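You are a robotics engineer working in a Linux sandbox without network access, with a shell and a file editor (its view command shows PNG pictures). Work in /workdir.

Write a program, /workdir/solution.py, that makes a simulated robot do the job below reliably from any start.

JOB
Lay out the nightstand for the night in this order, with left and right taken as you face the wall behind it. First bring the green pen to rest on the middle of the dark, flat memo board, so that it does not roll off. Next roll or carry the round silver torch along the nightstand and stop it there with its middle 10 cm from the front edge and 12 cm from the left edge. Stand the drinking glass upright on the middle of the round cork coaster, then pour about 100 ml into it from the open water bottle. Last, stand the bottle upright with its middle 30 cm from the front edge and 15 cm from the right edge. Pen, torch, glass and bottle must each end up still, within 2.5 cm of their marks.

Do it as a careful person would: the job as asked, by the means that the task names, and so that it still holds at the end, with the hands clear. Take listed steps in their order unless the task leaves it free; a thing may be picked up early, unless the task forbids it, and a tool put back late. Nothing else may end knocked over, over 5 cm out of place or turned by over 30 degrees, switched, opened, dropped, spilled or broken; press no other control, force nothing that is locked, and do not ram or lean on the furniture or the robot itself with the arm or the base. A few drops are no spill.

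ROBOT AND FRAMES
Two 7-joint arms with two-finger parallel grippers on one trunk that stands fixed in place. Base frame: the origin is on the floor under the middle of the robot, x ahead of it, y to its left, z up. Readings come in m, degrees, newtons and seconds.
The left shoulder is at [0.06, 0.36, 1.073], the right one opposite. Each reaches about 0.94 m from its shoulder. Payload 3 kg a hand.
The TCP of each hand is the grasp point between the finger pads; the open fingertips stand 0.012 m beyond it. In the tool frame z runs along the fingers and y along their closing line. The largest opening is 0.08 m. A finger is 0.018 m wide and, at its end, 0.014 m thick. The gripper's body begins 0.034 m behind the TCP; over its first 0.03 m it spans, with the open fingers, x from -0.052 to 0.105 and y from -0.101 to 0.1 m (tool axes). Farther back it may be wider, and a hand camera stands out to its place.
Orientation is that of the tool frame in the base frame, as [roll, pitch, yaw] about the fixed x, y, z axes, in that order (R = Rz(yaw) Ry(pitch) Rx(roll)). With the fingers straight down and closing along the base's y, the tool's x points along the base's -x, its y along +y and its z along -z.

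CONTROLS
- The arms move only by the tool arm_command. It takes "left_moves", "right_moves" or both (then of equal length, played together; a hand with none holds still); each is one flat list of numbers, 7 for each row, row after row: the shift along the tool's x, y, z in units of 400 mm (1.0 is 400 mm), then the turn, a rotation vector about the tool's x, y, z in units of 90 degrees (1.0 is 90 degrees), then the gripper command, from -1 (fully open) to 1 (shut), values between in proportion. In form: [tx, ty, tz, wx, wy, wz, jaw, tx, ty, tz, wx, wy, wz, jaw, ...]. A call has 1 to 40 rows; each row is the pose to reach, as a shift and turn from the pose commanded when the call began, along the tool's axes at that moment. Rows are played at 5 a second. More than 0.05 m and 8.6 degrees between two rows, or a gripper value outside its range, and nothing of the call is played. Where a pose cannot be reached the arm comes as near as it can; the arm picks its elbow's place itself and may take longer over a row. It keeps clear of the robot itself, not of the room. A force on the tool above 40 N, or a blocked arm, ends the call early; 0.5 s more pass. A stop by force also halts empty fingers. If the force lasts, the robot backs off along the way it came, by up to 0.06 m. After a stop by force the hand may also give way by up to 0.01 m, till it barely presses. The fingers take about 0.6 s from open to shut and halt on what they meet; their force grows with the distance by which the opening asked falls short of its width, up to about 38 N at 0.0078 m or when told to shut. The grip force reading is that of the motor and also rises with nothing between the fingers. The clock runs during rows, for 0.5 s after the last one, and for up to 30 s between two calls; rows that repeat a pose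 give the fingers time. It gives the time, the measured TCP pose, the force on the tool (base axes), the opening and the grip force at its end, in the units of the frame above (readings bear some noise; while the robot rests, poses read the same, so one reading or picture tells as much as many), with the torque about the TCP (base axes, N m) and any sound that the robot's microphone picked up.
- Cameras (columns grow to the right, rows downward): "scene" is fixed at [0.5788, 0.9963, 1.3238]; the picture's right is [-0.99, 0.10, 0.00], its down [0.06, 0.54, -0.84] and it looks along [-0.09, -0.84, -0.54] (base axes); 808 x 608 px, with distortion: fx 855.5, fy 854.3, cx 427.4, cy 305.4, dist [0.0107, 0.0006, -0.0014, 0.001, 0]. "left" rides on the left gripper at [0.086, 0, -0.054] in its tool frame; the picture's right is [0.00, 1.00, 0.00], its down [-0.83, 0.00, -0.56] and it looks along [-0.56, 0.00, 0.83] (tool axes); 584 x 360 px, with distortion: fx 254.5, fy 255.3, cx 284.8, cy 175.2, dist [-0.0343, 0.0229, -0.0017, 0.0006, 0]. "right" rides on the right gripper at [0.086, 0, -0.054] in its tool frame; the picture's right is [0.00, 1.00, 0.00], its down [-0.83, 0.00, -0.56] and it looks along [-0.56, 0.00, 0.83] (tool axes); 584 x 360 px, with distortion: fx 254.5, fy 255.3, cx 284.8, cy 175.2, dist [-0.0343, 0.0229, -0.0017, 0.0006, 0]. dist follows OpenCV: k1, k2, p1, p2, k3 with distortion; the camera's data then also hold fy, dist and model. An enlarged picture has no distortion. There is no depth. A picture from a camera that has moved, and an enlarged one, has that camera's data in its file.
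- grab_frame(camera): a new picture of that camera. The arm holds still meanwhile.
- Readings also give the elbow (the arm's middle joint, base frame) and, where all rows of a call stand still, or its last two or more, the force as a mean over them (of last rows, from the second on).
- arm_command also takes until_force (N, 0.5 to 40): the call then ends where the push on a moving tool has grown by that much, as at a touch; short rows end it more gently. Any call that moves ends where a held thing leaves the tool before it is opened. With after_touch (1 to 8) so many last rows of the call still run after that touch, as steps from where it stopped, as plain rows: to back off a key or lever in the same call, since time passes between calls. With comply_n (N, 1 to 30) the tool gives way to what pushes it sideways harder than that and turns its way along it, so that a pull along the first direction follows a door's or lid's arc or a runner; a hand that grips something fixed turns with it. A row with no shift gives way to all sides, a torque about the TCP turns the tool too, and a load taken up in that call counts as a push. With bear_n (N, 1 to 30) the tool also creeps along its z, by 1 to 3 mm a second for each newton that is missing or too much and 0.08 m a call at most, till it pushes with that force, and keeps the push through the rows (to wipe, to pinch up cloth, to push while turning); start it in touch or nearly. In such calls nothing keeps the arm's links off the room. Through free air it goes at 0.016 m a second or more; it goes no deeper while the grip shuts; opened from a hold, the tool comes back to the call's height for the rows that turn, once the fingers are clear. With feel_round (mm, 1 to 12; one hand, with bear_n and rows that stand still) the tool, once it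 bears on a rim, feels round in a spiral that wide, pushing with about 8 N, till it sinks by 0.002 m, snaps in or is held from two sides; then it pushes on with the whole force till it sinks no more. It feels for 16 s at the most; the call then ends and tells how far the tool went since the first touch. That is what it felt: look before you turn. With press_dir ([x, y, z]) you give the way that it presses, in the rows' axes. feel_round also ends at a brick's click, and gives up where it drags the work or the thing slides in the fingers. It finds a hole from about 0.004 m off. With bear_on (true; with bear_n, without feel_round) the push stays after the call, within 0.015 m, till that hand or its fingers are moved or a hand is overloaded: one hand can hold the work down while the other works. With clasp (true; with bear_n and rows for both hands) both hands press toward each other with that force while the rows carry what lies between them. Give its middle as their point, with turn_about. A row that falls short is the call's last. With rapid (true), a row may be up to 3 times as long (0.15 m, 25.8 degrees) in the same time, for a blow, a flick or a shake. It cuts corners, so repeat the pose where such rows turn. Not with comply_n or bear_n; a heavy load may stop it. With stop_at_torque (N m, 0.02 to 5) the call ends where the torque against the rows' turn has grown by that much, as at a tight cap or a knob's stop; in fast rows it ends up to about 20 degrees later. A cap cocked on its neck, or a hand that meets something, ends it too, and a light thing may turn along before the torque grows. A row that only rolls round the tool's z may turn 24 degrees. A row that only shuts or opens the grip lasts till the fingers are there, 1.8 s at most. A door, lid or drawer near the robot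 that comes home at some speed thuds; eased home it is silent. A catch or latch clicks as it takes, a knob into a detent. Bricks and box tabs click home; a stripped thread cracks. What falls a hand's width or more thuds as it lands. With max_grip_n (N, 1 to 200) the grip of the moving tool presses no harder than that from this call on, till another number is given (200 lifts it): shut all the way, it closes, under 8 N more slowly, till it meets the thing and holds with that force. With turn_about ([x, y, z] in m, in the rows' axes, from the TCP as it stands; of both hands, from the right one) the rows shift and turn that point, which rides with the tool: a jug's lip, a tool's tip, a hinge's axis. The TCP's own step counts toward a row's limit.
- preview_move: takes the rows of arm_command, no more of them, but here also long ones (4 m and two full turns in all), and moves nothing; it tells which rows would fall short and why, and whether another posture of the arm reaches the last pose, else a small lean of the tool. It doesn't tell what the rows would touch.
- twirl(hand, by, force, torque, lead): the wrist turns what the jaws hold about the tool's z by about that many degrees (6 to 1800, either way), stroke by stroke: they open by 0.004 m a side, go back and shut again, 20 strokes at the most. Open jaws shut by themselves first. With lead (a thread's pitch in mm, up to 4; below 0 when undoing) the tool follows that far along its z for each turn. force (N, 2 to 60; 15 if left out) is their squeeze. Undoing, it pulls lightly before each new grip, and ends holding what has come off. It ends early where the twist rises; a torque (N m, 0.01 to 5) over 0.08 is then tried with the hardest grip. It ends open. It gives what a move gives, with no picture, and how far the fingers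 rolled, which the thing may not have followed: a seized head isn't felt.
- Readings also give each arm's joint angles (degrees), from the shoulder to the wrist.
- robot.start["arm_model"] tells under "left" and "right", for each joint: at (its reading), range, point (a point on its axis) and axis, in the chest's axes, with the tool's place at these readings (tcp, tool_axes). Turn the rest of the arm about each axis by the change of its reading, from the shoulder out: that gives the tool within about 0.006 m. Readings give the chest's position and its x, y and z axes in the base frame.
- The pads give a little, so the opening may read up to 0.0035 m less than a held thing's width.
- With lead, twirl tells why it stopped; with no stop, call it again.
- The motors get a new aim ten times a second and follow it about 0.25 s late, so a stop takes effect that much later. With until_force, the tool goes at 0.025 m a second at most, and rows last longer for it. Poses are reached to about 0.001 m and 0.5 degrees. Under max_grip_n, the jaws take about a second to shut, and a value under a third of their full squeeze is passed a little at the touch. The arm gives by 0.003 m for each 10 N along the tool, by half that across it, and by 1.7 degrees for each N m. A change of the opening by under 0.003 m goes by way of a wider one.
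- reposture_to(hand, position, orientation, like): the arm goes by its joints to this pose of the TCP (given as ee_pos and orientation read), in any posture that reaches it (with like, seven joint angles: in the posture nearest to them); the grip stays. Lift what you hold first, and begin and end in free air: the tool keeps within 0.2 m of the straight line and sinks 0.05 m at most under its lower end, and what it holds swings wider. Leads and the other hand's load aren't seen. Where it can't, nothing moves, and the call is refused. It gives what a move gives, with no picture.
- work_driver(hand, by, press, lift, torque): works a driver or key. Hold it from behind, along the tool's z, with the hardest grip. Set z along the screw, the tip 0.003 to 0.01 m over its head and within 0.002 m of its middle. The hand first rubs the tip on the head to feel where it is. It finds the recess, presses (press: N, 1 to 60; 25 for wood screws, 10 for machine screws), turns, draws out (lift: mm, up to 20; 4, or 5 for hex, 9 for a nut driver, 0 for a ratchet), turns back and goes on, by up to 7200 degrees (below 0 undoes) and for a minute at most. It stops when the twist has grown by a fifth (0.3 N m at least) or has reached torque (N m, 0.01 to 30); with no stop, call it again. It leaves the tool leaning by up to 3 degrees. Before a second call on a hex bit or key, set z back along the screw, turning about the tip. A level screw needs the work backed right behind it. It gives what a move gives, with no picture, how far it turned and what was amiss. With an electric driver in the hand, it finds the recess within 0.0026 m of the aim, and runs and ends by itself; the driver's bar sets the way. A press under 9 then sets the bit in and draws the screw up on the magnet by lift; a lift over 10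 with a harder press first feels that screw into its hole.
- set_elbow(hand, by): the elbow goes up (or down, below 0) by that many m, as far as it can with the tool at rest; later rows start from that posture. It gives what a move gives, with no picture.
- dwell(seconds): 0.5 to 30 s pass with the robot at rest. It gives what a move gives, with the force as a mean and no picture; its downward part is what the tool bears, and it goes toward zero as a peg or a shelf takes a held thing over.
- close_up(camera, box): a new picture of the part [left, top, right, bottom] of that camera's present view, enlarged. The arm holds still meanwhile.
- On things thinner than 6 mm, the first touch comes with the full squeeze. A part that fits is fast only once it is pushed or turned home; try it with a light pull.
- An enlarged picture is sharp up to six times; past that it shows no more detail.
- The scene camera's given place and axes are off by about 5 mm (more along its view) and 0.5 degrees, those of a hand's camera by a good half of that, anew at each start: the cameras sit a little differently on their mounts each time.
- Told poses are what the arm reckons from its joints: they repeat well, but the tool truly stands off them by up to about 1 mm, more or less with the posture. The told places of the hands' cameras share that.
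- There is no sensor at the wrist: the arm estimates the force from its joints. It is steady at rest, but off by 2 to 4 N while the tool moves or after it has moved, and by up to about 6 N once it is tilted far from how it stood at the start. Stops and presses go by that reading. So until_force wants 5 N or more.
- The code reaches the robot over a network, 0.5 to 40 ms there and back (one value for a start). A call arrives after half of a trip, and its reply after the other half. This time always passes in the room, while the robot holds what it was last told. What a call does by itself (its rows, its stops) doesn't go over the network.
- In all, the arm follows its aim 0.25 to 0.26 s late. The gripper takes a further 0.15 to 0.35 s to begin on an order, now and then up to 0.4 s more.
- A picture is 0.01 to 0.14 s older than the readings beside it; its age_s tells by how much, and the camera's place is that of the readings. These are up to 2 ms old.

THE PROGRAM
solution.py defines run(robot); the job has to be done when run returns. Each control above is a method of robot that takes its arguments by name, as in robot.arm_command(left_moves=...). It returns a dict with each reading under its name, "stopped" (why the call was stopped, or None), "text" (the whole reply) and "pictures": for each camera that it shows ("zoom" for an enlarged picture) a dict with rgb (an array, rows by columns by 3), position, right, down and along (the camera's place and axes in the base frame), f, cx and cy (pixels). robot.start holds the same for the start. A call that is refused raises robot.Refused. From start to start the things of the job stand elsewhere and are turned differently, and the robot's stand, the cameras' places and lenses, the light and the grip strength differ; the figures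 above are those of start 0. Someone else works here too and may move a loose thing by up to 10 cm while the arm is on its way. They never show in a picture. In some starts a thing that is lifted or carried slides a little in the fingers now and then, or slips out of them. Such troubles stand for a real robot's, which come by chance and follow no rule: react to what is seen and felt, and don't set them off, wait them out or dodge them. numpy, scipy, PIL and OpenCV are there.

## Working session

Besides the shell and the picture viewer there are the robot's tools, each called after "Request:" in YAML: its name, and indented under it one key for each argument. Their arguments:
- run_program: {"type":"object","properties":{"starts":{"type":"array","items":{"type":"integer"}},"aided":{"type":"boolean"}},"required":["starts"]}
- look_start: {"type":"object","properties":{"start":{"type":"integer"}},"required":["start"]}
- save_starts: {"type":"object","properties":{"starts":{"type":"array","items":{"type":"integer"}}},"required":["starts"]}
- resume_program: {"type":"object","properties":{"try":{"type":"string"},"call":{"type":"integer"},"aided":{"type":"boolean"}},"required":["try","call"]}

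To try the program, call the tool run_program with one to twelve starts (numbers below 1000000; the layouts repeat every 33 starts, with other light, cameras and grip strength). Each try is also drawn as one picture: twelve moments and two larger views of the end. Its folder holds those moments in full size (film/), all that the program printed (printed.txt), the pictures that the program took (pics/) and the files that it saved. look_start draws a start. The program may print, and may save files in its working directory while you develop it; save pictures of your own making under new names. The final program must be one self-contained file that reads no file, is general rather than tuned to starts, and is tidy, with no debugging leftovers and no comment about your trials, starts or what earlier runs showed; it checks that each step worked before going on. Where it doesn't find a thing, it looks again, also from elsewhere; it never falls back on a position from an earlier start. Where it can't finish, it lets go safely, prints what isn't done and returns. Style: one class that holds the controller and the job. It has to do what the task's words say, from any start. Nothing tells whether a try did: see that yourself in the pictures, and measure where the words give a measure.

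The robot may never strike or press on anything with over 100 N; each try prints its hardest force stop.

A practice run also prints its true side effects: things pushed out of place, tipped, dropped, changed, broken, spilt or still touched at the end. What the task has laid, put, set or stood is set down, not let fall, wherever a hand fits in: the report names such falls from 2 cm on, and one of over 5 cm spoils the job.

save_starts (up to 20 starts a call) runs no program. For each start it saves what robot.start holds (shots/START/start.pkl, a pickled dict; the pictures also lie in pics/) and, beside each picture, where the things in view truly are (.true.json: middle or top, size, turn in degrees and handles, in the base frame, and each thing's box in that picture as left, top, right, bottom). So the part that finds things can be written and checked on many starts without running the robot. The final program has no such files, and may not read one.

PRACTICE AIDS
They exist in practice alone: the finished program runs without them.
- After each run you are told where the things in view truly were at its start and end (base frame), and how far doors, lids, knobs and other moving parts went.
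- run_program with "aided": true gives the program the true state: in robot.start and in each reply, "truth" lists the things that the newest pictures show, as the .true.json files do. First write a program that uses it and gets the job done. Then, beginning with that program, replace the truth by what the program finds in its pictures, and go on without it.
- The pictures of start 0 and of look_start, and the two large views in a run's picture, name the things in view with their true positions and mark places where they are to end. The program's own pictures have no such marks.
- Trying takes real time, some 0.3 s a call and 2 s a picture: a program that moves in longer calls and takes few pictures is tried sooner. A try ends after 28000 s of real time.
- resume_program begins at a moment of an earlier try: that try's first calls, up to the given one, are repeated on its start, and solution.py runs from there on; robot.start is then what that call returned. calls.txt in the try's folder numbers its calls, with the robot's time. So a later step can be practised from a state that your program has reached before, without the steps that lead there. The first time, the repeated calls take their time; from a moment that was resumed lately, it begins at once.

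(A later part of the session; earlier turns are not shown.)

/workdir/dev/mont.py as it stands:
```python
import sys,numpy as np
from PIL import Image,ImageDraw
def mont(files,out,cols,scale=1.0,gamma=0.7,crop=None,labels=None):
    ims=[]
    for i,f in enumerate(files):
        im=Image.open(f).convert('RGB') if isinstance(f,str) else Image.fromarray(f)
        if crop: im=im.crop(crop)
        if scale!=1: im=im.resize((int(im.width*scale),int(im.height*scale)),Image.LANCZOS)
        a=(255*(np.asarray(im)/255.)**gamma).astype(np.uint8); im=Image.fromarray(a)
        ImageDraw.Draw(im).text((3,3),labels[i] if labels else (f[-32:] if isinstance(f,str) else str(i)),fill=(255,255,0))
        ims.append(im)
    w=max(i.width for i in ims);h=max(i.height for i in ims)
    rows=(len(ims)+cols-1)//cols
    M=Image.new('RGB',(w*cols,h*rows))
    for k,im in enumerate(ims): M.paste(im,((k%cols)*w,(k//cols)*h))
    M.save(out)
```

```bash
cd /workdir/runs; for d in $(ls -d 0* | tail -4); do echo == $d; grep -v "home\|eased\|plan \(pen\|torch\|glass\|bottle\)\|carry" $d/log.txt | cut -c1-150 | sed 's/stopped in row//; s/ hand)//'; done
```

```text
== 008_start41
t=5 next: pen
  grip pen 0.0087 24.9
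  stop left  7 (left: TOUCH [ 0.     -0.0001  0.0046] [-0.1, -0.3, -1.0]
t=33 next: torch
  grip torch 0.0293 24.9
t=63 next: glass
  grip glass 0.0053 25.3
  stop right  9 (right: TOUCH [0.     0.0009 0.0046] [0.1, -0.4, -4.2]
t=88 next: pour
  grip bottle 0.0551 25.2
  pour plan [162, 50] gap 0.010 ease 21 v20
  stop right  19 (right: TOUCH [ 0.0003 -0.0009  0.0041] [1.2, -1.2, -0.9]
t=158 next: None
== 008_start51
t=5 next: pen
  grip pen 0.0088 22.9
  stop left  25 (left: TOUCH [ 0.0008 -0.0007  0.0046] [-0.1, -2.5, 0.1]
t=41 next: torch
  grip torch 0.0286 22.5
  stop left  12 (left: TOUCH [ 0.0003 -0.      0.0042] [0.6, -3.0, -1.4]
t=67 next: glass
  grip glass 0.0048 22.9
  stop left  9 (left: TOUCH [0.0009 0.0007 0.0042] [-1.5, -2.5, -1.3]
t=92 next: pour
  grip bottle 0.0332 22.5
t=112 next: pour
  grip bottle 0.0332 23.0
t=133 next: pour
  grip bottle 0.0322 22.8
  stop left  12 (left: TOUCH [ 0.0011 -0.0002  0.0051] [-2.0, -3.3, -0.3]
t=162 next: pour
  grip bottle 0.0552 22.7
  pour plan [186, 65] gap 0.010 ease 17 v20
  stop right  19 (right: TOUCH [0.0011 0.0003 0.0041] [-2.6, 2.9, 0.4]
t=227 next: None
== 008_start57
t=5 next: pen
  grip pen 0.008 28.3
  stop right  9 (right: the held thing left the tool [ 0.0106  0.2476 -0.0004] [1.4, -2.4, -0.4]
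  MOVED pen [-0.001, 0.048, -0.018, 0.0] tilt 0
t=31 next: pen
  grip pen 0.0088 26.8
  stop right  8 (right: TOUCH [0.0008 0.0003 0.0046] [1.0, 0.0, 0.3]
t=69 next: torch
  grip torch 0.0283 39.0
  stop right  12 (right: TOUCH [0.0005 0.0002 0.0041] [-0.3, -0.9, -1.5]
t=98 next: glass
  grip glass 0.0038 39.3
  stop right  6 (right: TOUCH [ 0.0003 -0.      0.0114] [2.1, -1.2, -1.1]
  stop right  4 (right: TOUCH [ 0.0009 -0.0001  0.0106] [1.2, -0.9, -1.7]
  stop right  3 (right: TOUCH [0.0003 0.0004 0.0108] [0.5, -1.9, -1.0]
  MOVED glass [0.004, -0.002, -0.007, -15.0] tilt 0
t=126 next: pour
  grip bottle 0.0542 38.9
  pour plan [174, 35] gap 0.010 ease 21 v20
  stop right  19 (right: TOUCH [ 0.0012 -0.0011  0.003 ] [-1.4, -1.9, -0.4]
t=196 next: None
== 008_start64
t=6 next: pen
  MOVED pen [-0.02, 0.008, 0.0, -43.0] tilt 54
t=31 next: pen
  grip pen 0.0084 24.9
  stop left  8 (left: TOUCH [ 0.001  -0.0007  0.0039] [0.7, -0.7, 1.2]
  MOVED pen [-0.002, 0.002, -0.004, 0.0] tilt 54
t=65 next: torch
  grip torch 0.0283 43.3
  stop right  12 (right: TOUCH [0.0008 0.0007 0.0042] [-0.3, -0.2, -1.3]
t=91 next: glass
  grip glass 0.0048 43.1
  stop left  9 (left: TOUCH [ 0.0003 -0.0003  0.0046] [0.4, -0.8, 0.2]
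t=117 next: pour
  grip bottle 0.0554 42.9
  pour plan [174, 65] gap 0.010 ease 23 v20
  stop right  19 (right: TOUCH [-0.0001  0.0001  0.0036] [-0.6, -0.3, 1.3]
t=184 next: None
```

```bash
cd /workdir/dev; python3 - <<'E'
import pickle,glob
from mont import mont
fs=[]
for r in ('41','51','57','64'):
    a=sorted(glob.glob(f'/workdir/runs/008_start{r}/p*survey*.pkl'))
    fs+= {'41':[a[0],a[1]],'51':[a[0],a[1]],'57':[a[2],a[-1]],'64':[a[3],a[-2]]}[r]
fs+=[glob.glob('/workdir/runs/008_start51/p*pourend*.pkl')[0]]
mont([pickle.load(open(f,'rb'))['pic']['rgb'] for f in fs],'m1.png',3,0.9,1.0,labels=[f[17:] for f in fs])
E
grep -h eased /workdir/runs/008_*/log.txt | head -8
```

```text
  eased [2.3, -0.6, -1.5] [-0.0001 -0.0004  0.0015]
  eased [0.7, -1.2, 7.1] [ 0.0011  0.0007 -0.0003]
  eased [0.4, -0.3, -3.8] [-0.0005  0.0006  0.0017]
  eased [1.3, -0.9, -4.1] [0.0002 0.0005 0.0016]
  eased [0.1, -2.2, 0.0] [ 0.0005 -0.0001  0.0015]
  eased [-1.0, -3.3, -1.4] [ 0.0003 -0.0004  0.0014]
  eased [-1.1, -2.8, -2.0] [-0.0005  0.001   0.0014]
  eased [-2.6, -4.1, -0.3] [ 0.0007 -0.0002  0.0024]
```

View /workdir/dev/m1.png

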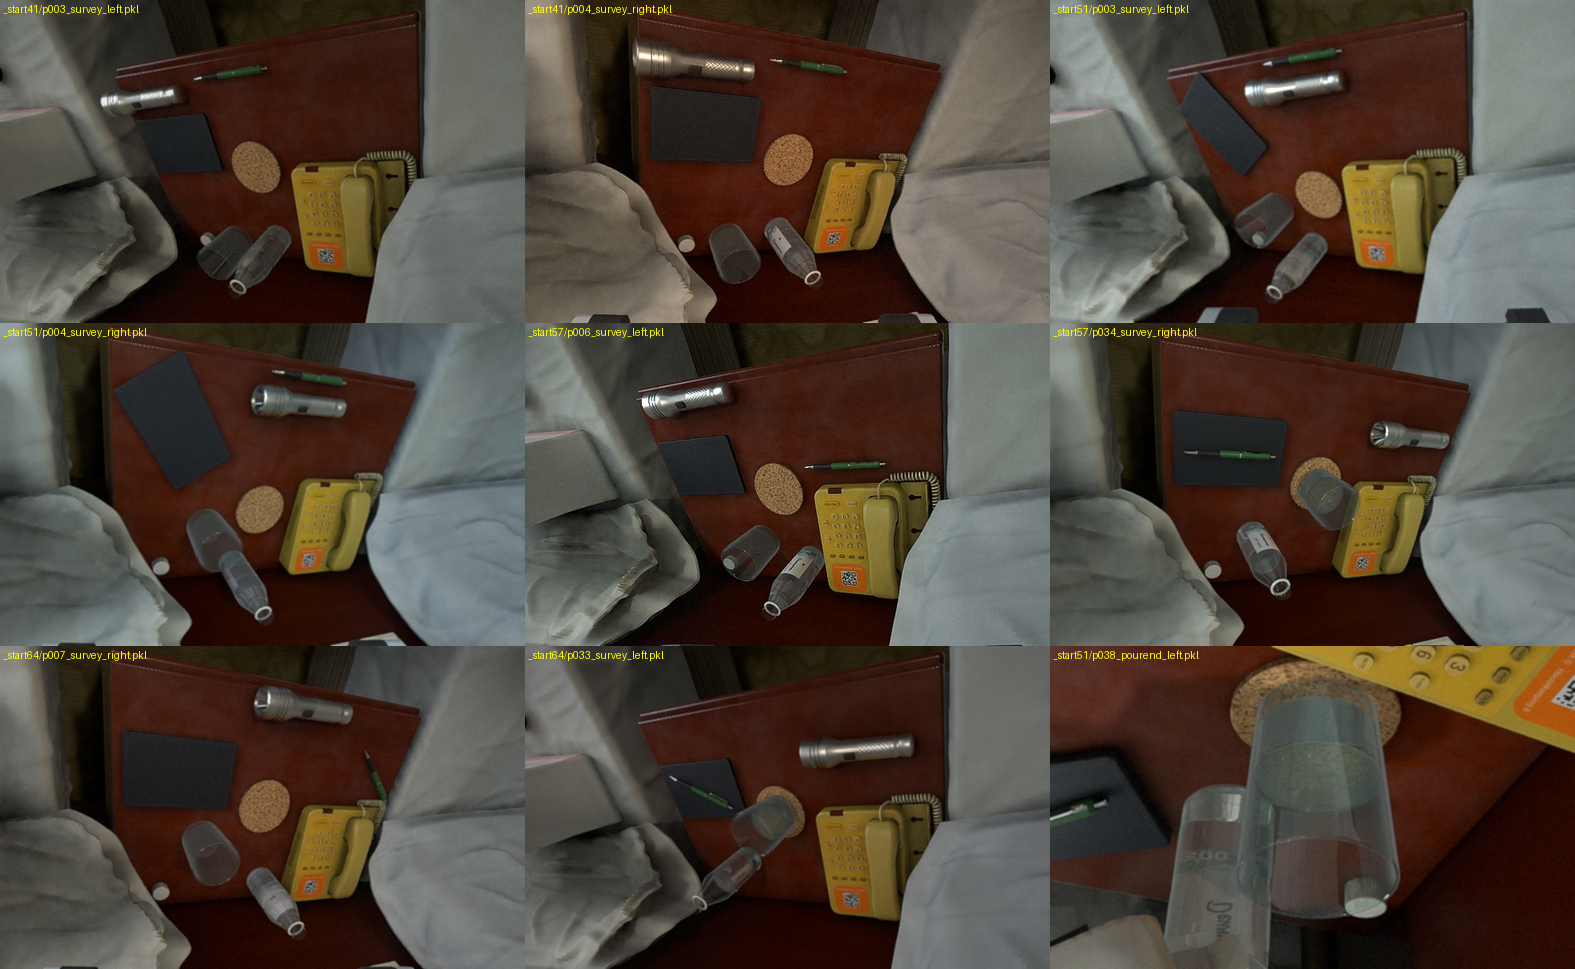

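```bash
cd /workdir/dev; ls -la . parts; wc -l parts/*; cat parts/00_head.py
```

```text
.:
total 15956
drwxr-xr-x 4 agent agent     4096 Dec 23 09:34 .
drwxr-xr-x 7 agent agent     4096 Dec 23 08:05 ..
drwxr-xr-x 2 agent agent     4096 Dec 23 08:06 __pycache__
-rw-r--r-- 1 agent agent     3796 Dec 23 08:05 base.py
-rwxr-xr-x 1 agent agent      173 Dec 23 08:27 build.sh
-rwxr-xr-x 1 agent agent      115 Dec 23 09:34 buildlog.sh
-rw-r--r-- 1 agent agent 11235978 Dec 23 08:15 carve.npz
-rw-r--r-- 1 agent agent     1308 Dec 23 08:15 carve.py
-rw-r--r-- 1 agent agent    13001 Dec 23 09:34 d1.txt
-rw-r--r-- 1 agent agent    13418 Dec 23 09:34 d2.txt
-rw-r--r-- 1 agent agent      657 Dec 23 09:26 dbg.py
-rw-r--r-- 1 agent agent      952 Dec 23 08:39 digest.py
-rw-r--r-- 1 agent agent      368 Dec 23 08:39 dry.sh
-rw-r--r-- 1 agent agent     4013 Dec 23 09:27 fake.py
-rw-r--r-- 1 agent agent    43027 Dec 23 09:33 job_dry.py
-rw-r--r-- 1 agent agent     1518 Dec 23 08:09 kin.py
-rw-r--r-- 1 agent agent  1961059 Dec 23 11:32 m1.png
-rw-r--r-- 1 agent agent  2981701 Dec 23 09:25 m2.png
-rw-r--r-- 1 agent agent      828 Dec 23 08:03 mont.py
drwxr-xr-x 2 agent agent     4096 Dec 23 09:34 parts
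-rw-r--r-- 1 agent agent      597 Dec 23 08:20 pourcalc.py
-rw-r--r-- 1 agent agent     1156 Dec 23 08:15 rect.py
-rw-r--r-- 1 agent agent      750 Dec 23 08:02 summ.py
-rw-r--r-- 1 agent agent     1449 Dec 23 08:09 t1.py
-rw-r--r-- 1 agent agent      551 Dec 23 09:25 unwrap.py

parts:
total 80
drwxr-xr-x 2 agent agent  4096 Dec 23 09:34 .
drwxr-xr-x 4 agent agent  4096 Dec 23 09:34 ..
-rw-r--r-- 1 agent agent  4307 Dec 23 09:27 00_head.py
-rw-r--r-- 1 agent agent   106 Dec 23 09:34 05_log.py
-rw-r--r-- 1 agent agent 12247 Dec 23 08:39 10_geom.py
-rw-r--r-- 1 agent agent 13431 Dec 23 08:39 20_plan.py
-rw-r--r-- 1 agent agent  3658 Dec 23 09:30 30_ctrl.py
-rw-r--r-- 1 agent agent   463 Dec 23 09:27 40_see.py
-rw-r--r-- 1 agent agent  3233 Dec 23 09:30 41_aided.py
-rw-r--r-- 1 agent agent  3726 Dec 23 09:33 45_pour.py
-rw-r--r-- 1 agent agent  4284 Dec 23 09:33 46_pourtest.py
-rw-r--r-- 1 agent agent  5195 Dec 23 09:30 50_job.py
   79 parts/00_head.py
    8 parts/05_log.py
  214 parts/10_geom.py
  207 parts/20_plan.py
   62 parts/30_ctrl.py
   14 parts/40_see.py
   56 parts/41_aided.py
   59 parts/45_pour.py
   70 parts/46_pourtest.py
  119 parts/50_job.py
  888 total
"""Lays out a nightstand: pen on the memo board, torch on its mark, glass on the coaster, a pour, bottle on its mark.

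A pose is [x, y, z, heading, pitch, lean_x, lean_y] in m and degrees: the fingers point straight down, are pitched
toward the heading and then leaned by a level rotation vector. A thing is [x, y, z of its foot, yaw]. Places on the
nightstand (u, v) count from the middle of its front edge, u toward the wall and v to the left.
"""
from itertools import product

import cv2
import numpy as np
from scipy.optimize import least_squares, minimize
from scipy.spatial.transform import Rotation

HANDS = ('left', 'right')
OTHER = {'left': 'right', 'right': 'left'}
HEADINGS = {'left': (-225, 95), 'right': (-95, 225)}
WATCH = {'left': [0.09, 0.3, 0.99, -10, 0, -20, 0], 'right': [0.09, -0.27, 1.0, 10, 0, 20, 0]}    # from the front edge
WIDE = 0.08

TOP, DEPTH, WIDTH = 0.55, 0.40, 0.55
MARKS = {'torch': (0.10, WIDTH / 2 - 0.12), 'bottle': (0.30, 0.15 - WIDTH / 2)}
RESTS_ON = {'pen': 'board', 'glass': 'coaster'}
POUR_ML = 100

# Round things: places along the axis and the radius at each. Lying ones have their axis at the given height.
PROFILES = {
    'pen': ([-0.071, -0.054, 0.072], [0.001, 0.005, 0.005]),
    'torch': ([-0.083, -0.04, -0.025, 0.083], [0.022, 0.022, 0.0155, 0.0155]),
    'coaster': ([0, 0.006], [0.05, 0.05]),
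    'glass': ([0, 0.092], [0.035, 0.039]),
    'bottle': ([0, 0.108, 0.12, 0.131, 0.142, 0.152, 0.157, 0.1595, 0.162, 0.175],
               [0.028, 0.028, 0.0255, 0.021, 0.017, 0.0135, 0.0125, 0.0152, 0.0124, 0.0124]),
}
LYING = {'pen': 0.005, 'torch': 0.0205}
BOARD = (0.11, 0.172)
THICKNESS = {'board': 0.007, 'coaster': 0.006}

# Kinds of hold: the squeeze in N, and the least and greatest opening that tell of a good one.
HOLDS = {'pen': (25, 0.005, 0.0135), 'torch': (40, 0.024, 0.036), 'rim': (40, 0.0004, 0.009),
         'neck': (40, 0.02, 0.033), 'body': (40, 0.049, 0.059)}
# Grips to try on each thing: kind, opening on the way in, and how unwelcome it is. A fence drags and does not hold.
GRIPS = {
    'pen': (('pen', 0.026, 0), ('pen', 0.018, 1.5), ('fence', 0.033, 3), ('fence', 0.044, 3)),
    'torch': (('torch', 0.052, 0), ('torch', 0.042, 1.5)),
    'glass': (('rim', 0.026, 0),),
    'bottle': (('neck', 0.056, 0), ('body', WIDE, 1)),
}

# What stands round the things, as blocks (low corner, high corner, slanted faces as normal and point) in (u, v, z).
FURNITURE = [
    ((0.408, -2, 0), (2, 2, 2), []),                                                         # wall
    ((0.397, -0.16, 0.765), (2, 0.3, 0.88), []),                                             # light switches
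    ((0.19, 0.065, 0), (0.39, 0.26, 2), [((-0.113, 0, 1), (0.216, 0, 0.583))]),              # telephone
    ((0.203, 0.161, 0), (0.38, 0.211, 2), [((-0.113, 0, 1), (0.203, 0, 0.614))]),            # its handset
    ((0.176, 0.185, 0), (0.2, 0.28, 0.59), []),                                              # its cord
    ((0.352, -0.213, 0), (0.388, -0.177, 0.567), []),                                        # the bottle's lid
    ((0.22, -2, 0), (2, -0.19, 0.9), [((-0.66, 0.75, 0), (0.343, -0.19, 0))]),               # right pillow
    ((0.205, 0.205, 0), (2, 2, 0.97), [((-0.913, 0, 0.407), (0.205, 0, 0.58))]),             # left pillow
    ((-2, 0.28, 0), (2, 2, 0.575), []),                                                      # left bed
    ((-2, -2, 0), (2, -0.3, 0.575), []),                                                     # right bed
    ((-0.02, -2, 0), (0.22, -0.42, 0.95), []),                                               # bag on the bed
    ((-0.2, -2, 0), (0.2, -0.52, 1.09), []),                                                 # its handles
]
STAND = ((-2, -0.5, 0), (0.165, 0.5, 0.74), [])
SAFE, ROOMY = 0.002, 0.02    # the least gap that a plan may leave, and the gap past which it gains nothing


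class NightstandJob:
    def __init__(self, robot):
        self.robot = robot
        self.state = robot.start
        self.chains = {hand: self.read_chain(hand) for hand in HANDS}
        self.pose = {hand: self.read_pose(hand) for hand in HANDS}
        self.opening = {hand: WIDE for hand in HANDS}
        self.origin = np.array([0.38, 0.0, 0.0])
        self.things = {}
        self.held = None
        self.poured = 0.0
```

```bash
cd /workdir/dev; cat parts/10_geom.py
```

```text
    # ---------------------------------------------------------------- poses and kinematics

    @staticmethod
    def rotation(pose):
        pose = np.asarray(pose, float)
        flat = np.radians(pose.reshape(-1, 7))
        zero = np.zeros(len(flat))
        turn = (Rotation.from_rotvec(np.c_[zero, zero, flat[:, 3]]) * Rotation.from_rotvec(np.c_[flat[:, 5:], zero])
                * Rotation.from_rotvec(np.c_[zero, -flat[:, 4], zero]))
        return (turn.as_matrix() * [-1, 1, -1]).reshape(*pose.shape[:-1], 3, 3)

    @staticmethod
    def shifted(pose, by):
        pose = np.array(pose, float)
        pose[..., :3] += by
        return pose

    @staticmethod
    def spun(vectors, degrees):
        """Vectors turned about the upright axis."""
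        vectors, cos, sin = np.asarray(vectors, float), np.cos(np.radians(degrees)), np.sin(np.radians(degrees))
        x, y, z = np.moveaxis(vectors, -1, 0)
        return np.stack(np.broadcast_arrays(cos * x - sin * y, sin * x + cos * y, z), -1)

    @staticmethod
    def sampled(waypoints, step, turn):
        """Paths (..., waypoint, 7) filled in so that no step is longer than given."""
        waypoints = np.asarray(waypoints, float)
        rows = [waypoints[..., :1, :]]
        for k in range(waypoints.shape[-2] - 1):
            start = waypoints[..., k:k + 1, :]
            change = waypoints[..., k + 1:k + 2, :] - start
            count = int(np.ceil(max(np.linalg.norm(change[..., :3], axis=-1).max() / step,
                                    np.linalg.norm(change[..., 3:], axis=-1).max() / turn, 1)))
            rows.append(start + change * np.arange(1, count + 1)[:, None] / count)
        return np.concatenate(rows, -2)

    def measured(self, hand):
        turn = Rotation.from_euler('xyz', self.state[hand + '_orientation'], degrees=True)
        return np.array(self.state[hand + '_ee_pos']), turn.as_matrix()

    def joints(self, hand):
        return np.radians(self.state[hand + '_joint angles'])

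    def read_pose(self, hand):
        place, turn = self.measured(hand)
        heading, lean, pitch = Rotation.from_matrix(turn * [-1, 1, -1]).as_euler('ZXY', degrees=True)
        return np.r_[place, heading, -pitch, lean, 0]

    def read_chain(self, hand):
        model, chest = self.robot.start['arm_model'][hand], np.array(self.robot.start['chest position'])
        axes = np.array(model['axis']) / np.linalg.norm(model['axis'], axis=1)[:, None]
        return dict(at=np.radians(model['at']), range=np.radians(model['range']), points=model['point'] + chest,
                    axes=axes, cross=np.array([np.cross(np.eye(3), axis) for axis in axes]), tcp=model['tcp'] + chest,
                    tool=Rotation.from_matrix(np.transpose(model['tool_axes'])).as_matrix())

    def forward(self, hand, angles):
        """Tool place and axes, and each joint's point and axis, for a batch of postures."""
        chain = self.chains[hand]
        turn, shift = np.tile(np.eye(3), (len(angles), 1, 1)), np.zeros((len(angles), 3))
        points, axes = np.empty((2, len(angles), 7, 3))
        for j, cross in enumerate(chain['cross']):
            points[:, j], axes[:, j] = turn @ chain['points'][j] + shift, turn @ chain['axes'][j]
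            angle = (angles[:, j] - chain['at'][j])[:, None, None]
            turn = turn @ (np.eye(3) + np.sin(angle) * cross + (1 - np.cos(angle)) * (cross @ cross))
            shift = points[:, j] - turn @ chain['points'][j]
        return turn @ chain['tcp'] + shift, turn @ chain['tool'], points, axes

    def trace(self, hand, paths):
        """Follows paths from the present posture. Gives each one's ease (degrees left to the nearest joint limit,
        stretched elbow or wrist flip; below zero it cannot be followed) and the arm's spheres along it."""
        low, high = self.chains[hand]['range'].T.copy()
        low[3] = np.radians(40)
        angles = np.tile(self.joints(hand), (len(paths), 1))
        turns, ease, spheres = self.rotation(paths), np.full(len(paths), 30.0), []
        for k in range(paths.shape[1]):
            before = angles
            for _ in range(3):
                place, turn, points, axes = self.forward(hand, angles)
                jacobian = np.concatenate([np.cross(axes, place[:, None] - points), axes], 2)
                error = np.c_[paths[:, k, :3] - place,
                              Rotation.from_matrix(turns[:, k] @ turn.transpose(0, 2, 1)).as_rotvec()]
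                normal = jacobian.transpose(0, 2, 1) @ jacobian + 1e-4 * np.eye(6)
                angles = angles + (jacobian @ np.linalg.solve(normal, error[..., None]))[..., 0]
            if k:
                spare = np.degrees(np.minimum(angles - low, high - angles).min(1))
                ease = np.minimum.reduce([ease, spare, 45 - np.degrees(np.abs(angles - before).max(1))])
                ease[np.linalg.norm(error[:, :3], axis=1) > 0.003] = -30
            spheres.append(self.arm_spheres(points, axes))
        return ease, np.stack(spheres, 1)

    # ---------------------------------------------------------------- shapes and clearance

    @staticmethod
    def arm_spheres(points, axes):
        """Wrist, forearm and elbow as spheres (x, y, z, radius)."""
        along, aside, radius = np.array([[0, 0, 0.2, 0.4, 0.6, 0.8, 1], [0, 0.08, 0.07, 0.045, 0, 0, 0],
                                         [0.06, 0.055, 0.055, 0.06, 0.075, 0.08, 0.08]])[..., None]
        centres = points[:, 5:6] + along * (points[:, 3:4] - points[:, 5:6]) + aside * axes[:, 5:6]
        return np.concatenate([centres, np.broadcast_to(radius, (len(points), 7, 1))], 2)

    @staticmethod
    def finger_spheres(opening):
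        return np.array([(x, side * (opening / 2 + out * thick), z, 0) for x, side, out, (z, thick) in product(
            (-0.009, 0.009), (-1, 1), (0, 1), ((0.012, 0.014), (-0.009, 0.0145), (-0.022, 0.021), (-0.034, 0.0265)))])

    @staticmethod
    def hand_spheres():
        """The hand without its fingers, in the tool frame: palm, the box on its back, camera, mount and wrist."""
        outline = ((0.007, -0.035), (0.02, -0.035), (0.023, -0.047), (0.026, -0.06), (0.03, -0.08), (0.032, -0.1))
        palm = [(side * x, y, z, 0) for side, (x, z), y in product((-1, 1), outline, np.linspace(-0.1, 0.1, 15))]
        box = product((-0.052, -0.035), (-0.016, 0, 0.016), (-0.044, -0.066, -0.088), (0,))
        camera = [(0.086 - 0.56 * a - 0.83 * b, y, -0.054 + 0.83 * a - 0.56 * b, 0)
                  for a, b, y in product(*[(-0.0135, 0.0135)] * 3)]
        rest = [(0.086, 0, -0.054, 0.0135), (0.068, 0, -0.07, 0.009), (0.05, 0, -0.085, 0.009),
                (0, 0, -0.13, 0.046), (0, 0, -0.175, 0.05), (0, 0, -0.225, 0.052),
                (0, 0.06, -0.125, 0.03), (0, -0.06, -0.125, 0.03)]
        return np.array(palm + list(box) + camera + rest)

    @staticmethod
    def axis_frame(name, thing):
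        """Origin of a round thing's profile and its axes, the last of them along its length."""
        cos, sin = np.cos(np.radians(thing[3])), np.sin(np.radians(thing[3]))
        if name in LYING:
            return thing[:3] + [0, 0, LYING[name]], np.array([[-sin, cos, 0], [0, 0, 1], [cos, sin, 0]])
        return thing[:3], np.eye(3)

    def surface(self, name, thing, around=12):
        """Points on the skin of a round thing."""
        places, radii = PROFILES[name]
        along = np.linspace(places[0], places[-1], 10)[:, None]
        angle, radius = np.arange(around) * 2 * np.pi / around, np.interp(along, places, radii)
        local = np.stack(np.broadcast_arrays(radius * np.cos(angle), radius * np.sin(angle), along), -1)
        origin, axes = self.axis_frame(name, thing)
        return origin + local.reshape(-1, 3) @ axes

    def distance(self, name, thing, points):
        """About how far points lie outside a round thing."""
        (places, radii), (origin, axes) = PROFILES[name], self.axis_frame(name, thing)
        x, y, along = np.moveaxis((points - origin) @ axes.T, -1, 0)
        return np.maximum.reduce([np.hypot(x, y) - np.interp(along, places, radii),
                                  along - places[-1], places[0] - along])

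    def overhang(self, name, points):
        """How far points lie beside the board or the coaster, seen from above."""
        local = self.spun(points - self.things[name][:3], -self.things[name][3])[..., :2]
        if name == 'board':
            return (np.abs(local) - np.divide(BOARD, 2)).max(-1)
        return np.linalg.norm(local, axis=-1) - PROFILES[name][1][0]

    @staticmethod
    def top(name):
        return TOP + THICKNESS[name]

    @staticmethod
    def block_distance(block, points):
        low, high, faces = block
        gaps = [np.maximum(low[k] - points[..., k], points[..., k] - high[k]) for k in range(3)]
        gaps += [(points - point) @ (normal / np.linalg.norm(normal)) for normal, point in faces]
        return np.maximum.reduce(gaps)

    def obstacles(self, skip):
        """Distance functions of everything in the room but the things named."""
        def flat(gap):
            return np.where(gap < 0.001, gap, gap + ROOMY)    # flat tops may be skimmed

        found = [lambda p, block=block: self.block_distance(block, p - self.origin) for block in FURNITURE]
        found += [lambda p: self.block_distance(STAND, p), lambda p: flat(p[..., 2] - TOP)]
        for name in set(self.things) - set(skip):
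            if name in RESTS_ON.values():
                found.append(lambda p, name=name: flat(np.maximum(self.overhang(name, p) - 0.003, p[..., 2] - self.top(name))))
            else:
                found.append(lambda p, name=name: self.distance(name, self.things[name], p))
        return found

    def clearance(self, poses, spheres, obstacles):
        """The least gap, up to ROOMY, between spheres that ride on the tool and the obstacles, for each pose."""
        flat = np.reshape(poses, (-1, 7))
        turns, least = self.rotation(flat), np.full(len(flat), ROOMY)
        cell = np.unique(np.floor(spheres[:, :3] / 0.07 + 0.5), axis=0, return_inverse=True)[1].ravel()
        for group in (spheres[cell == k] for k in range(cell.max() + 1)):
            middle = group[:, :3].mean(0)
            reach = 1.2 * (np.linalg.norm(group[:, :3] - middle, axis=1) + group[:, 3]).max()
            centres = flat[:, :3] + turns @ middle
            for gap in obstacles:
                near = np.flatnonzero(gap(centres) - reach < ROOMY)
                if len(near):
                    points = flat[near, None, :3] + group[:, :3] @ turns[near].transpose(0, 2, 1)
                    least[near] = np.minimum(least[near], (gap(points) - group[:, 3]).min(1))
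        return least.reshape(np.shape(poses)[:-1])

    def tool_spheres(self, opening):
        return np.vstack([self.hand_spheres(), self.finger_spheres(opening)])

    def eased_obstacles(self, name):
        """The obstacles to a thing itself: what it already stands close to counts as farther off."""
        skin = self.surface(name, self.things[name]) + (0, 0, 0.004)
        return [lambda p, gap=gap, ease=max(0.013 - gap(skin).min(), 0): gap(p) + ease for gap in self.obstacles({name})]

    def arm_clearance(self, hand, paths, spheres, obstacles):
        """The least gap of the arm to the obstacles, and of arm and hand to the other arm, for each path."""
        least = np.min([(gap(spheres[..., :3]) - spheres[..., 3]).min((1, 2)) for gap in obstacles], 0)
        place, turn, points, axes = self.forward(OTHER[hand], self.joints(OTHER[hand])[None])
        bulk = np.array([(0, -0.055, -0.06, 0.075), (0, 0.055, -0.06, 0.075), (0.06, 0, -0.06, 0.05),
                         (0, 0, -0.19, 0.07)])
        theirs = np.r_[self.arm_spheres(points, axes)[0], np.c_[place + bulk[:, :3] @ turn[0].T, bulk[:, 3]]]
        centres = paths[..., None, :3] + bulk[:, :3] @ np.swapaxes(self.rotation(paths), -1, -2)
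        ours = np.concatenate([centres, spheres[..., :3]], 2)
        radii = np.r_[bulk[:, 3], spheres[0, 0, :, 3]]
        for sphere in theirs:
            gaps = np.linalg.norm(ours - sphere[:3], axis=-1) - radii - sphere[3]
            least = np.minimum(least, gaps.min((1, 2)) - 0.015)
        return np.minimum(least, ROOMY)
```

```bash
cd /workdir/dev; cat parts/20_plan.py
```

```text
    # ---------------------------------------------------------------- planning

    @staticmethod
    def tightness(gap, least=SAFE):
        return np.where(gap < least, np.inf, 12 * (1 - np.minimum(gap, ROOMY) / ROOMY) ** 3)

    def best_of(self, hand, options, costs, bodies, checked=slice(None), least=SAFE):
        """Of ways given by waypoints, the cheapest that the arm can follow and whose checked part leaves room for
        the bodies (each its spheres and their obstacles). Gives its cost and its index, or None for that."""
        def room(poses):
            return np.min([self.clearance(poses, *body).min(1) for body in bodies], 0)

        best, order = (np.inf, None), np.flatnonzero(np.isfinite(costs))
        if not len(order):
            return best
        bounds = np.full(len(costs), np.inf)
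        bounds[order] = costs[order] + self.tightness(room(options[order][:, checked]), least)
        order = np.argsort(bounds)[:min(np.isfinite(bounds).sum(), 1200)]
        for batch in (order[k:k + 60] for k in range(0, len(order), 60)):
            if bounds[batch[0]] >= best[0] - 0.1:
                break
            gap = room(self.sampled(options[batch][:, checked], 0.012, 6))
            fine = costs[batch] + self.tightness(gap, least) < best[0]
            if not fine.any():
                continue
            batch, paths = batch[fine], self.sampled(options[batch[fine]], 0.06, 12)
            ease, arm = self.trace(hand, paths)
            gap = np.minimum(gap[fine], self.arm_clearance(hand, paths, arm, bodies[0][1]))
            scores = costs[batch] + self.tightness(gap, least) + self.strain(ease)
            if scores.min() < best[0]:
                best = scores.min(), batch[scores.argmin()]
        return best

    @staticmethod
    def strain(ease):
        return np.where(ease < 3, np.inf, 3 * (np.maximum(15 - ease, 0) / 12) ** 2)

    def ways(self, start, ends):
        """A few ways of the empty hand from a pose to each of some poses, straight or through free air, and their lengths."""
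        start, ends = np.broadcast_arrays(start, ends)
        options = [np.stack([start, start, ends, ends], 1)]
        for height, keep in ((0.82, 1), (0.86, 0), (0.86, 0.6)):
            vias = np.stack([start, ends], 1)
            vias[..., 0] = np.minimum(vias[..., 0], self.origin[0] + (0.25 if keep == 1 else 0.15))
            vias[..., 2] = np.maximum(vias[..., 2], height)
            vias[..., 4:] *= keep
            options.append(np.concatenate([start[:, None], vias, ends[:, None]], 1))
        options = np.stack(options, 1)
        steps = np.diff(options, axis=2)
        lengths = np.maximum(np.linalg.norm(steps[..., :3], axis=-1), np.linalg.norm(steps[..., 3:], axis=-1) / 200)
        return options, lengths.sum(2)

    def way_in(self, grasps):
        """For grasp poses: the pose to look from, the pose just above, and the grasp."""
        above = self.shifted(grasps, (0, 0, 0.025))
        return np.stack([self.shifted(above, -0.06 * self.rotation(grasps)[..., 2]), above, grasps], -2)

    def grasps(self, hand, name, grip):
        """The poses in which a hand could hold a thing, and how awkward each is."""
        thing, (low, high), (kind, opening), rows = self.things[name], HEADINGS[hand], grip, []
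        lengthwise = [thing[3] + flip for flip in range(-360, 361, 180) if low <= thing[3] + flip <= high]
        around = np.arange(low, high + 1, 10)
        if kind in ('pen', 'fence'):
            askew = (0,) if kind == 'pen' else (-15, 15, -30, 30) if opening < 0.04 else (-45, 45)
            for heading, along, pitch, lean, skew in product(lengthwise, np.arange(-3, 3) * 0.015, (0, -12, 12, -24, -35),
                                                             (0, -4, 4), askew):
                tilt, bank = np.radians([abs(pitch), abs(lean)])
                height = 0.0015 + 0.012 * np.cos(tilt) + 0.009 * np.sin(tilt) + (opening / 2 + 0.014) * np.sin(bank)
                rows.append([*self.spun([along, 0, height], thing[3]), heading + skew, pitch, lean, 0,
                             (along / 0.03) ** 2 + (pitch / 25) ** 2 + (lean / 3.5) ** 2 + (skew / 45) ** 2])
        elif kind == 'torch':
            for heading, along, pitch, lean in product(lengthwise, (0.021, 0.034), (0, -12, 12, -24, -35),
                                                       (0, -6, 6, -12, 12)):
                rows.append([*self.spun([along, 0, 0.022 + abs(lean) / 6000], thing[3]), heading, pitch, lean, 0,
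                             (along - 0.021) * 60 + (pitch / 30) ** 2 + (lean / 15) ** 2])
        elif kind == 'rim':
            for heading, side, pitch in product(around, (-1, 1), (0, -15, 15, -28, 28, -38, 38)):
                rows.append([*self.spun([0, side * 0.0372, 0.083], heading), heading, pitch, -2.5 * side, 0,
                             (pitch / 28) ** 2])
        elif kind == 'neck':
            for heading, pitch in product(around, (0, -15, 15, -30, 30, -45, 42)):
                rows.append([0, 0, 0.16, heading, pitch, 0, 0, (pitch / 40) ** 2])
        else:
            for heading, dip in product(np.arange(138, 241, 6) * (1 if hand == 'right' else -1), (20, 26, 32)):
                rows.append([*self.spun([0.003, 0, 0.099], heading), heading, dip - 90, 0, 0, (dip / 30) ** 2])
        rows = np.array(rows)
        return self.shifted(rows[:, :7], thing[:3]), rows[:, 7]

    def mark(self, name):
        """Where a thing is to end: the middle of its foot."""
        if name in MARKS:
            return self.origin + [*MARKS[name], TOP]
        return np.r_[self.things[RESTS_ON[name]][:2], self.top(RESTS_ON[name])]

    def targets(self, name, purpose):
        """Places to set a thing down as [x, y, z, turn], and how unwelcome each is."""
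        thing = self.things[name]
        if purpose == 'mark':
            turns = np.arange(-120, 121, 15.0)
            costs = (turns / 120) ** 2
            if name in LYING:
                lengthwise = 90 + (self.things['board'][3] if name == 'pen' else 0)
                turns = np.clip(turns[2:-2] + (lengthwise - thing[3] + 90) % 180 - 90, -135, 135)
                costs = (turns / 120) ** 2 + 3 * np.sin(np.radians(thing[3] + turns - lengthwise)) ** 2
            return np.c_[np.tile(self.mark(name), (len(turns), 1)), turns], costs
        behind = name == 'bottle' and self.miss('glass') < 0.03
        handy = self.origin + ((0.24, -0.15, TOP) if behind else (0.075, -0.045, TOP))
        if purpose == 'drag':
            spots = thing[:3] + self.spun(np.outer((-0.085, -0.06, -0.035, 0.035, 0.06, 0.085), (0, 1, 0)), thing[3])
            turns, costs = (0,), np.abs(spots - handy)[:, 0] * 40
            costs[spots[:, 0] < self.origin[0] + 0.06] = np.inf
        else:
            spots = self.origin + list(product(np.arange(0.06, 0.33, 0.03), np.arange(-0.18, 0.19, 0.03), (TOP,)))
            turns, costs = (0, -45, 45, -90, 90), np.linalg.norm(spots - handy, axis=1) * 20
            costs[np.linalg.norm(spots - self.mark(name), axis=1) < 0.05] = np.inf
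            costs[np.linalg.norm(spots - thing[:3], axis=1) < 0.05] = np.inf
        skins = spots[:, None] + self.surface(name, thing) - thing[:3] + (0, 0, 0.004)
        costs = costs + self.tightness(np.min([gap(skins).min(1) for gap in self.eased_obstacles(name)], 0), 0.008)
        chosen = [k for k in np.argsort(costs)[:8] if np.isfinite(costs[k])]
        return (np.array([[*spots[k], turn] for k in chosen for turn in turns]).reshape(-1, 4),
                np.array([costs[k] + (turn / 120) ** 2 for k in chosen for turn in turns]))

    def placings(self, name, grasps, grip, purpose):
        """For each grasp and target: the hand's pose at the target, and its cost with the room that is left there."""
        thing, (targets, costs) = self.things[name], self.targets(name, purpose)
        poses = np.repeat(grasps[:, None], len(targets), 1)
        poses[..., :3] = targets[:, :3] + self.spun(grasps[:, None, :3] - thing[:3], targets[:, 3])
        poses[..., 3] += targets[:, 3]
        gap = self.clearance(self.way_in(poses), self.tool_spheres(grip[1]), self.obstacles({name})).min(-1)
        skins = np.array([self.surface(name, target + [0, 0, 0.004, thing[3]]) for target in targets])
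        room = np.min([distance(skins).min(1) for distance in self.eased_obstacles(name)], 0)
        return poses, costs + self.tightness(gap) + self.tightness(room) / 2

    def plan_grasp(self, hand, name, grip, purpose):
        """The best way for a hand to take a thing so that it can also set it down: cost, way there, way in."""
        grasps, costs = self.grasps(hand, name, grip)
        tool, entries = self.tool_spheres(grip[1]), self.sampled(self.way_in(grasps), 0.03, 10)
        costs = costs + self.tightness(self.clearance(entries, tool, self.obstacles({name})).min(1))
        chosen = [k for k in np.argsort(costs)[:160] if np.isfinite(costs[k])]
        if not chosen or not len(self.targets(name, purpose)[0]):
            return np.inf, None, None
        grasps, costs, entries = grasps[chosen], costs[chosen], self.way_in(grasps[chosen])
        places, place_costs = self.placings(name, grasps, grip, purpose)
        ways, lengths = self.ways(self.pose[hand], entries[:, 0])
        ranked = np.argsort(place_costs, 1)[:, :4]
        g, w, p = np.indices((len(grasps), ways.shape[1], ranked.shape[1])).reshape(3, -1)
        p = ranked[g, p]
        options = np.concatenate([ways[g, w], entries[g, 2:], self.way_in(places[g, p])[:, ::-2]], 1)
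        costs = costs[g] + place_costs[g, p] + lengths[g, w] + (lengths[g, 0] > 0.04)
        cost, k = self.best_of(hand, options, costs, [(tool, self.obstacles(()))], slice(4))
        return (cost, None, None) if k is None else (cost, ways[g[k], w[k]], entries[g[k]])

    def plan_fetch(self, name, hands, aim):
        """Hand, grip, purpose and ways: straight to the mark if that goes well, else to a handier place first."""
        choices = []
        for (kind, opening, extra), hand in product(GRIPS[name], hands):
            if aim == 'mark' or aim == 'pour' and (kind, hand) == ('body', 'right'):
                choices.append((extra, hand, (kind, opening), 'drag' if kind == 'fence' else 'mark'))
            if kind != 'fence':
                choices.append((extra + 6, hand, (kind, opening), 'aside'))
        best = (np.inf,)
        for extra, hand, grip, purpose in sorted(choices):
            if extra < best[0] - 2:
                cost, way, entry = self.plan_grasp(hand, name, grip, purpose)
                if cost + extra < best[0]:
                    best = cost + extra, hand, grip, purpose, way, entry
        if len(best) > 1: print(f'  plan {name}: {best[1:4]} cost {best[0]:.1f} pose', np.round(best[5][2] - np.r_[self.things[name][:3], 0, 0, 0, 0], 3).tolist())  # DEV
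        return best[1:]

    def loaded_bodies(self, hand):
        """The hand and the thing that it holds, each as spheres in the tool frame with what they must keep off."""
        name, grasp = self.held
        skin = (self.surface(name, self.things[name]) - grasp[:3]) @ self.rotation(grasp)
        return [(self.tool_spheres(self.state[hand + '_gripper_width']), self.obstacles({name})),
                (np.c_[skin, np.zeros(len(skin))], self.eased_obstacles(name))]

    def plan_carry(self, hand, ends, costs, tails):
        """A low and roomy way of the held thing to above one of the end poses, from which its tail can follow."""
        name, grasp = self.held
        start, level = self.pose[hand], grasp[2] - self.things[name][2] + self.top('board')
        grid = np.array(list(product(np.arange(0.04, 0.37, 0.04), np.arange(-0.2, 0.21, 0.04), (0,))))
        grid += self.origin + start[:3] * (1, 1, 0) - self.foot(hand)[:3] * (1, 1, 0)
        options, prices, picks = [], [], []
        for k, rise in product(np.argsort(costs)[:4], (0.011, 0.026, 0.045, 0.075, 0.11)):
            first, last = start.copy(), ends[k].copy()
            first[2] = last[2] = level + rise
            places = np.r_[[first[:3], (first + last)[:3] / 2, last[:3]], grid + (0, 0, level + rise)]
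            out, back = (np.linalg.norm(places - end[:3], axis=1) for end in (first, last))
            for n in np.flatnonzero(out + back < out[2] + 0.14):
                for share in (0, 1) if n in (0, 2) else (out[n] / (out[n] + back[n] + 1e-6),):
                    options.append([start, first, np.r_[places[n], (first + share * (last - first))[3:]], last, *tails[k]])
                    prices.append(costs[k] + 80 * rise + 6 * (out[n] + back[n]) + 0.2 * (n != 1))
                    picks.append(k)
        options = np.array(options)
        for least in (SAFE, -0.004):
            cost, best = self.best_of(hand, options, np.array(prices), self.loaded_bodies(hand), slice(1, 4), least)
            if best is not None:
                print(f'  carry {name}: cost {cost:.1f} rise {options[best, 1, 2] - level:.3f} turn {options[best, 3, 3] - grasp[3]:.0f}')  # DEV
                return options[best, :4], picks[best]
        return None

    def foot(self, hand):
        """Where the held thing is now, while the hand has only been turned about the upright."""
        name, grasp = self.held
        turn = self.pose[hand][3] - grasp[3]
        return np.r_[self.pose[hand][:3] + self.spun(self.things[name][:3] - grasp[:3], turn), self.things[name][3] + turn]
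```

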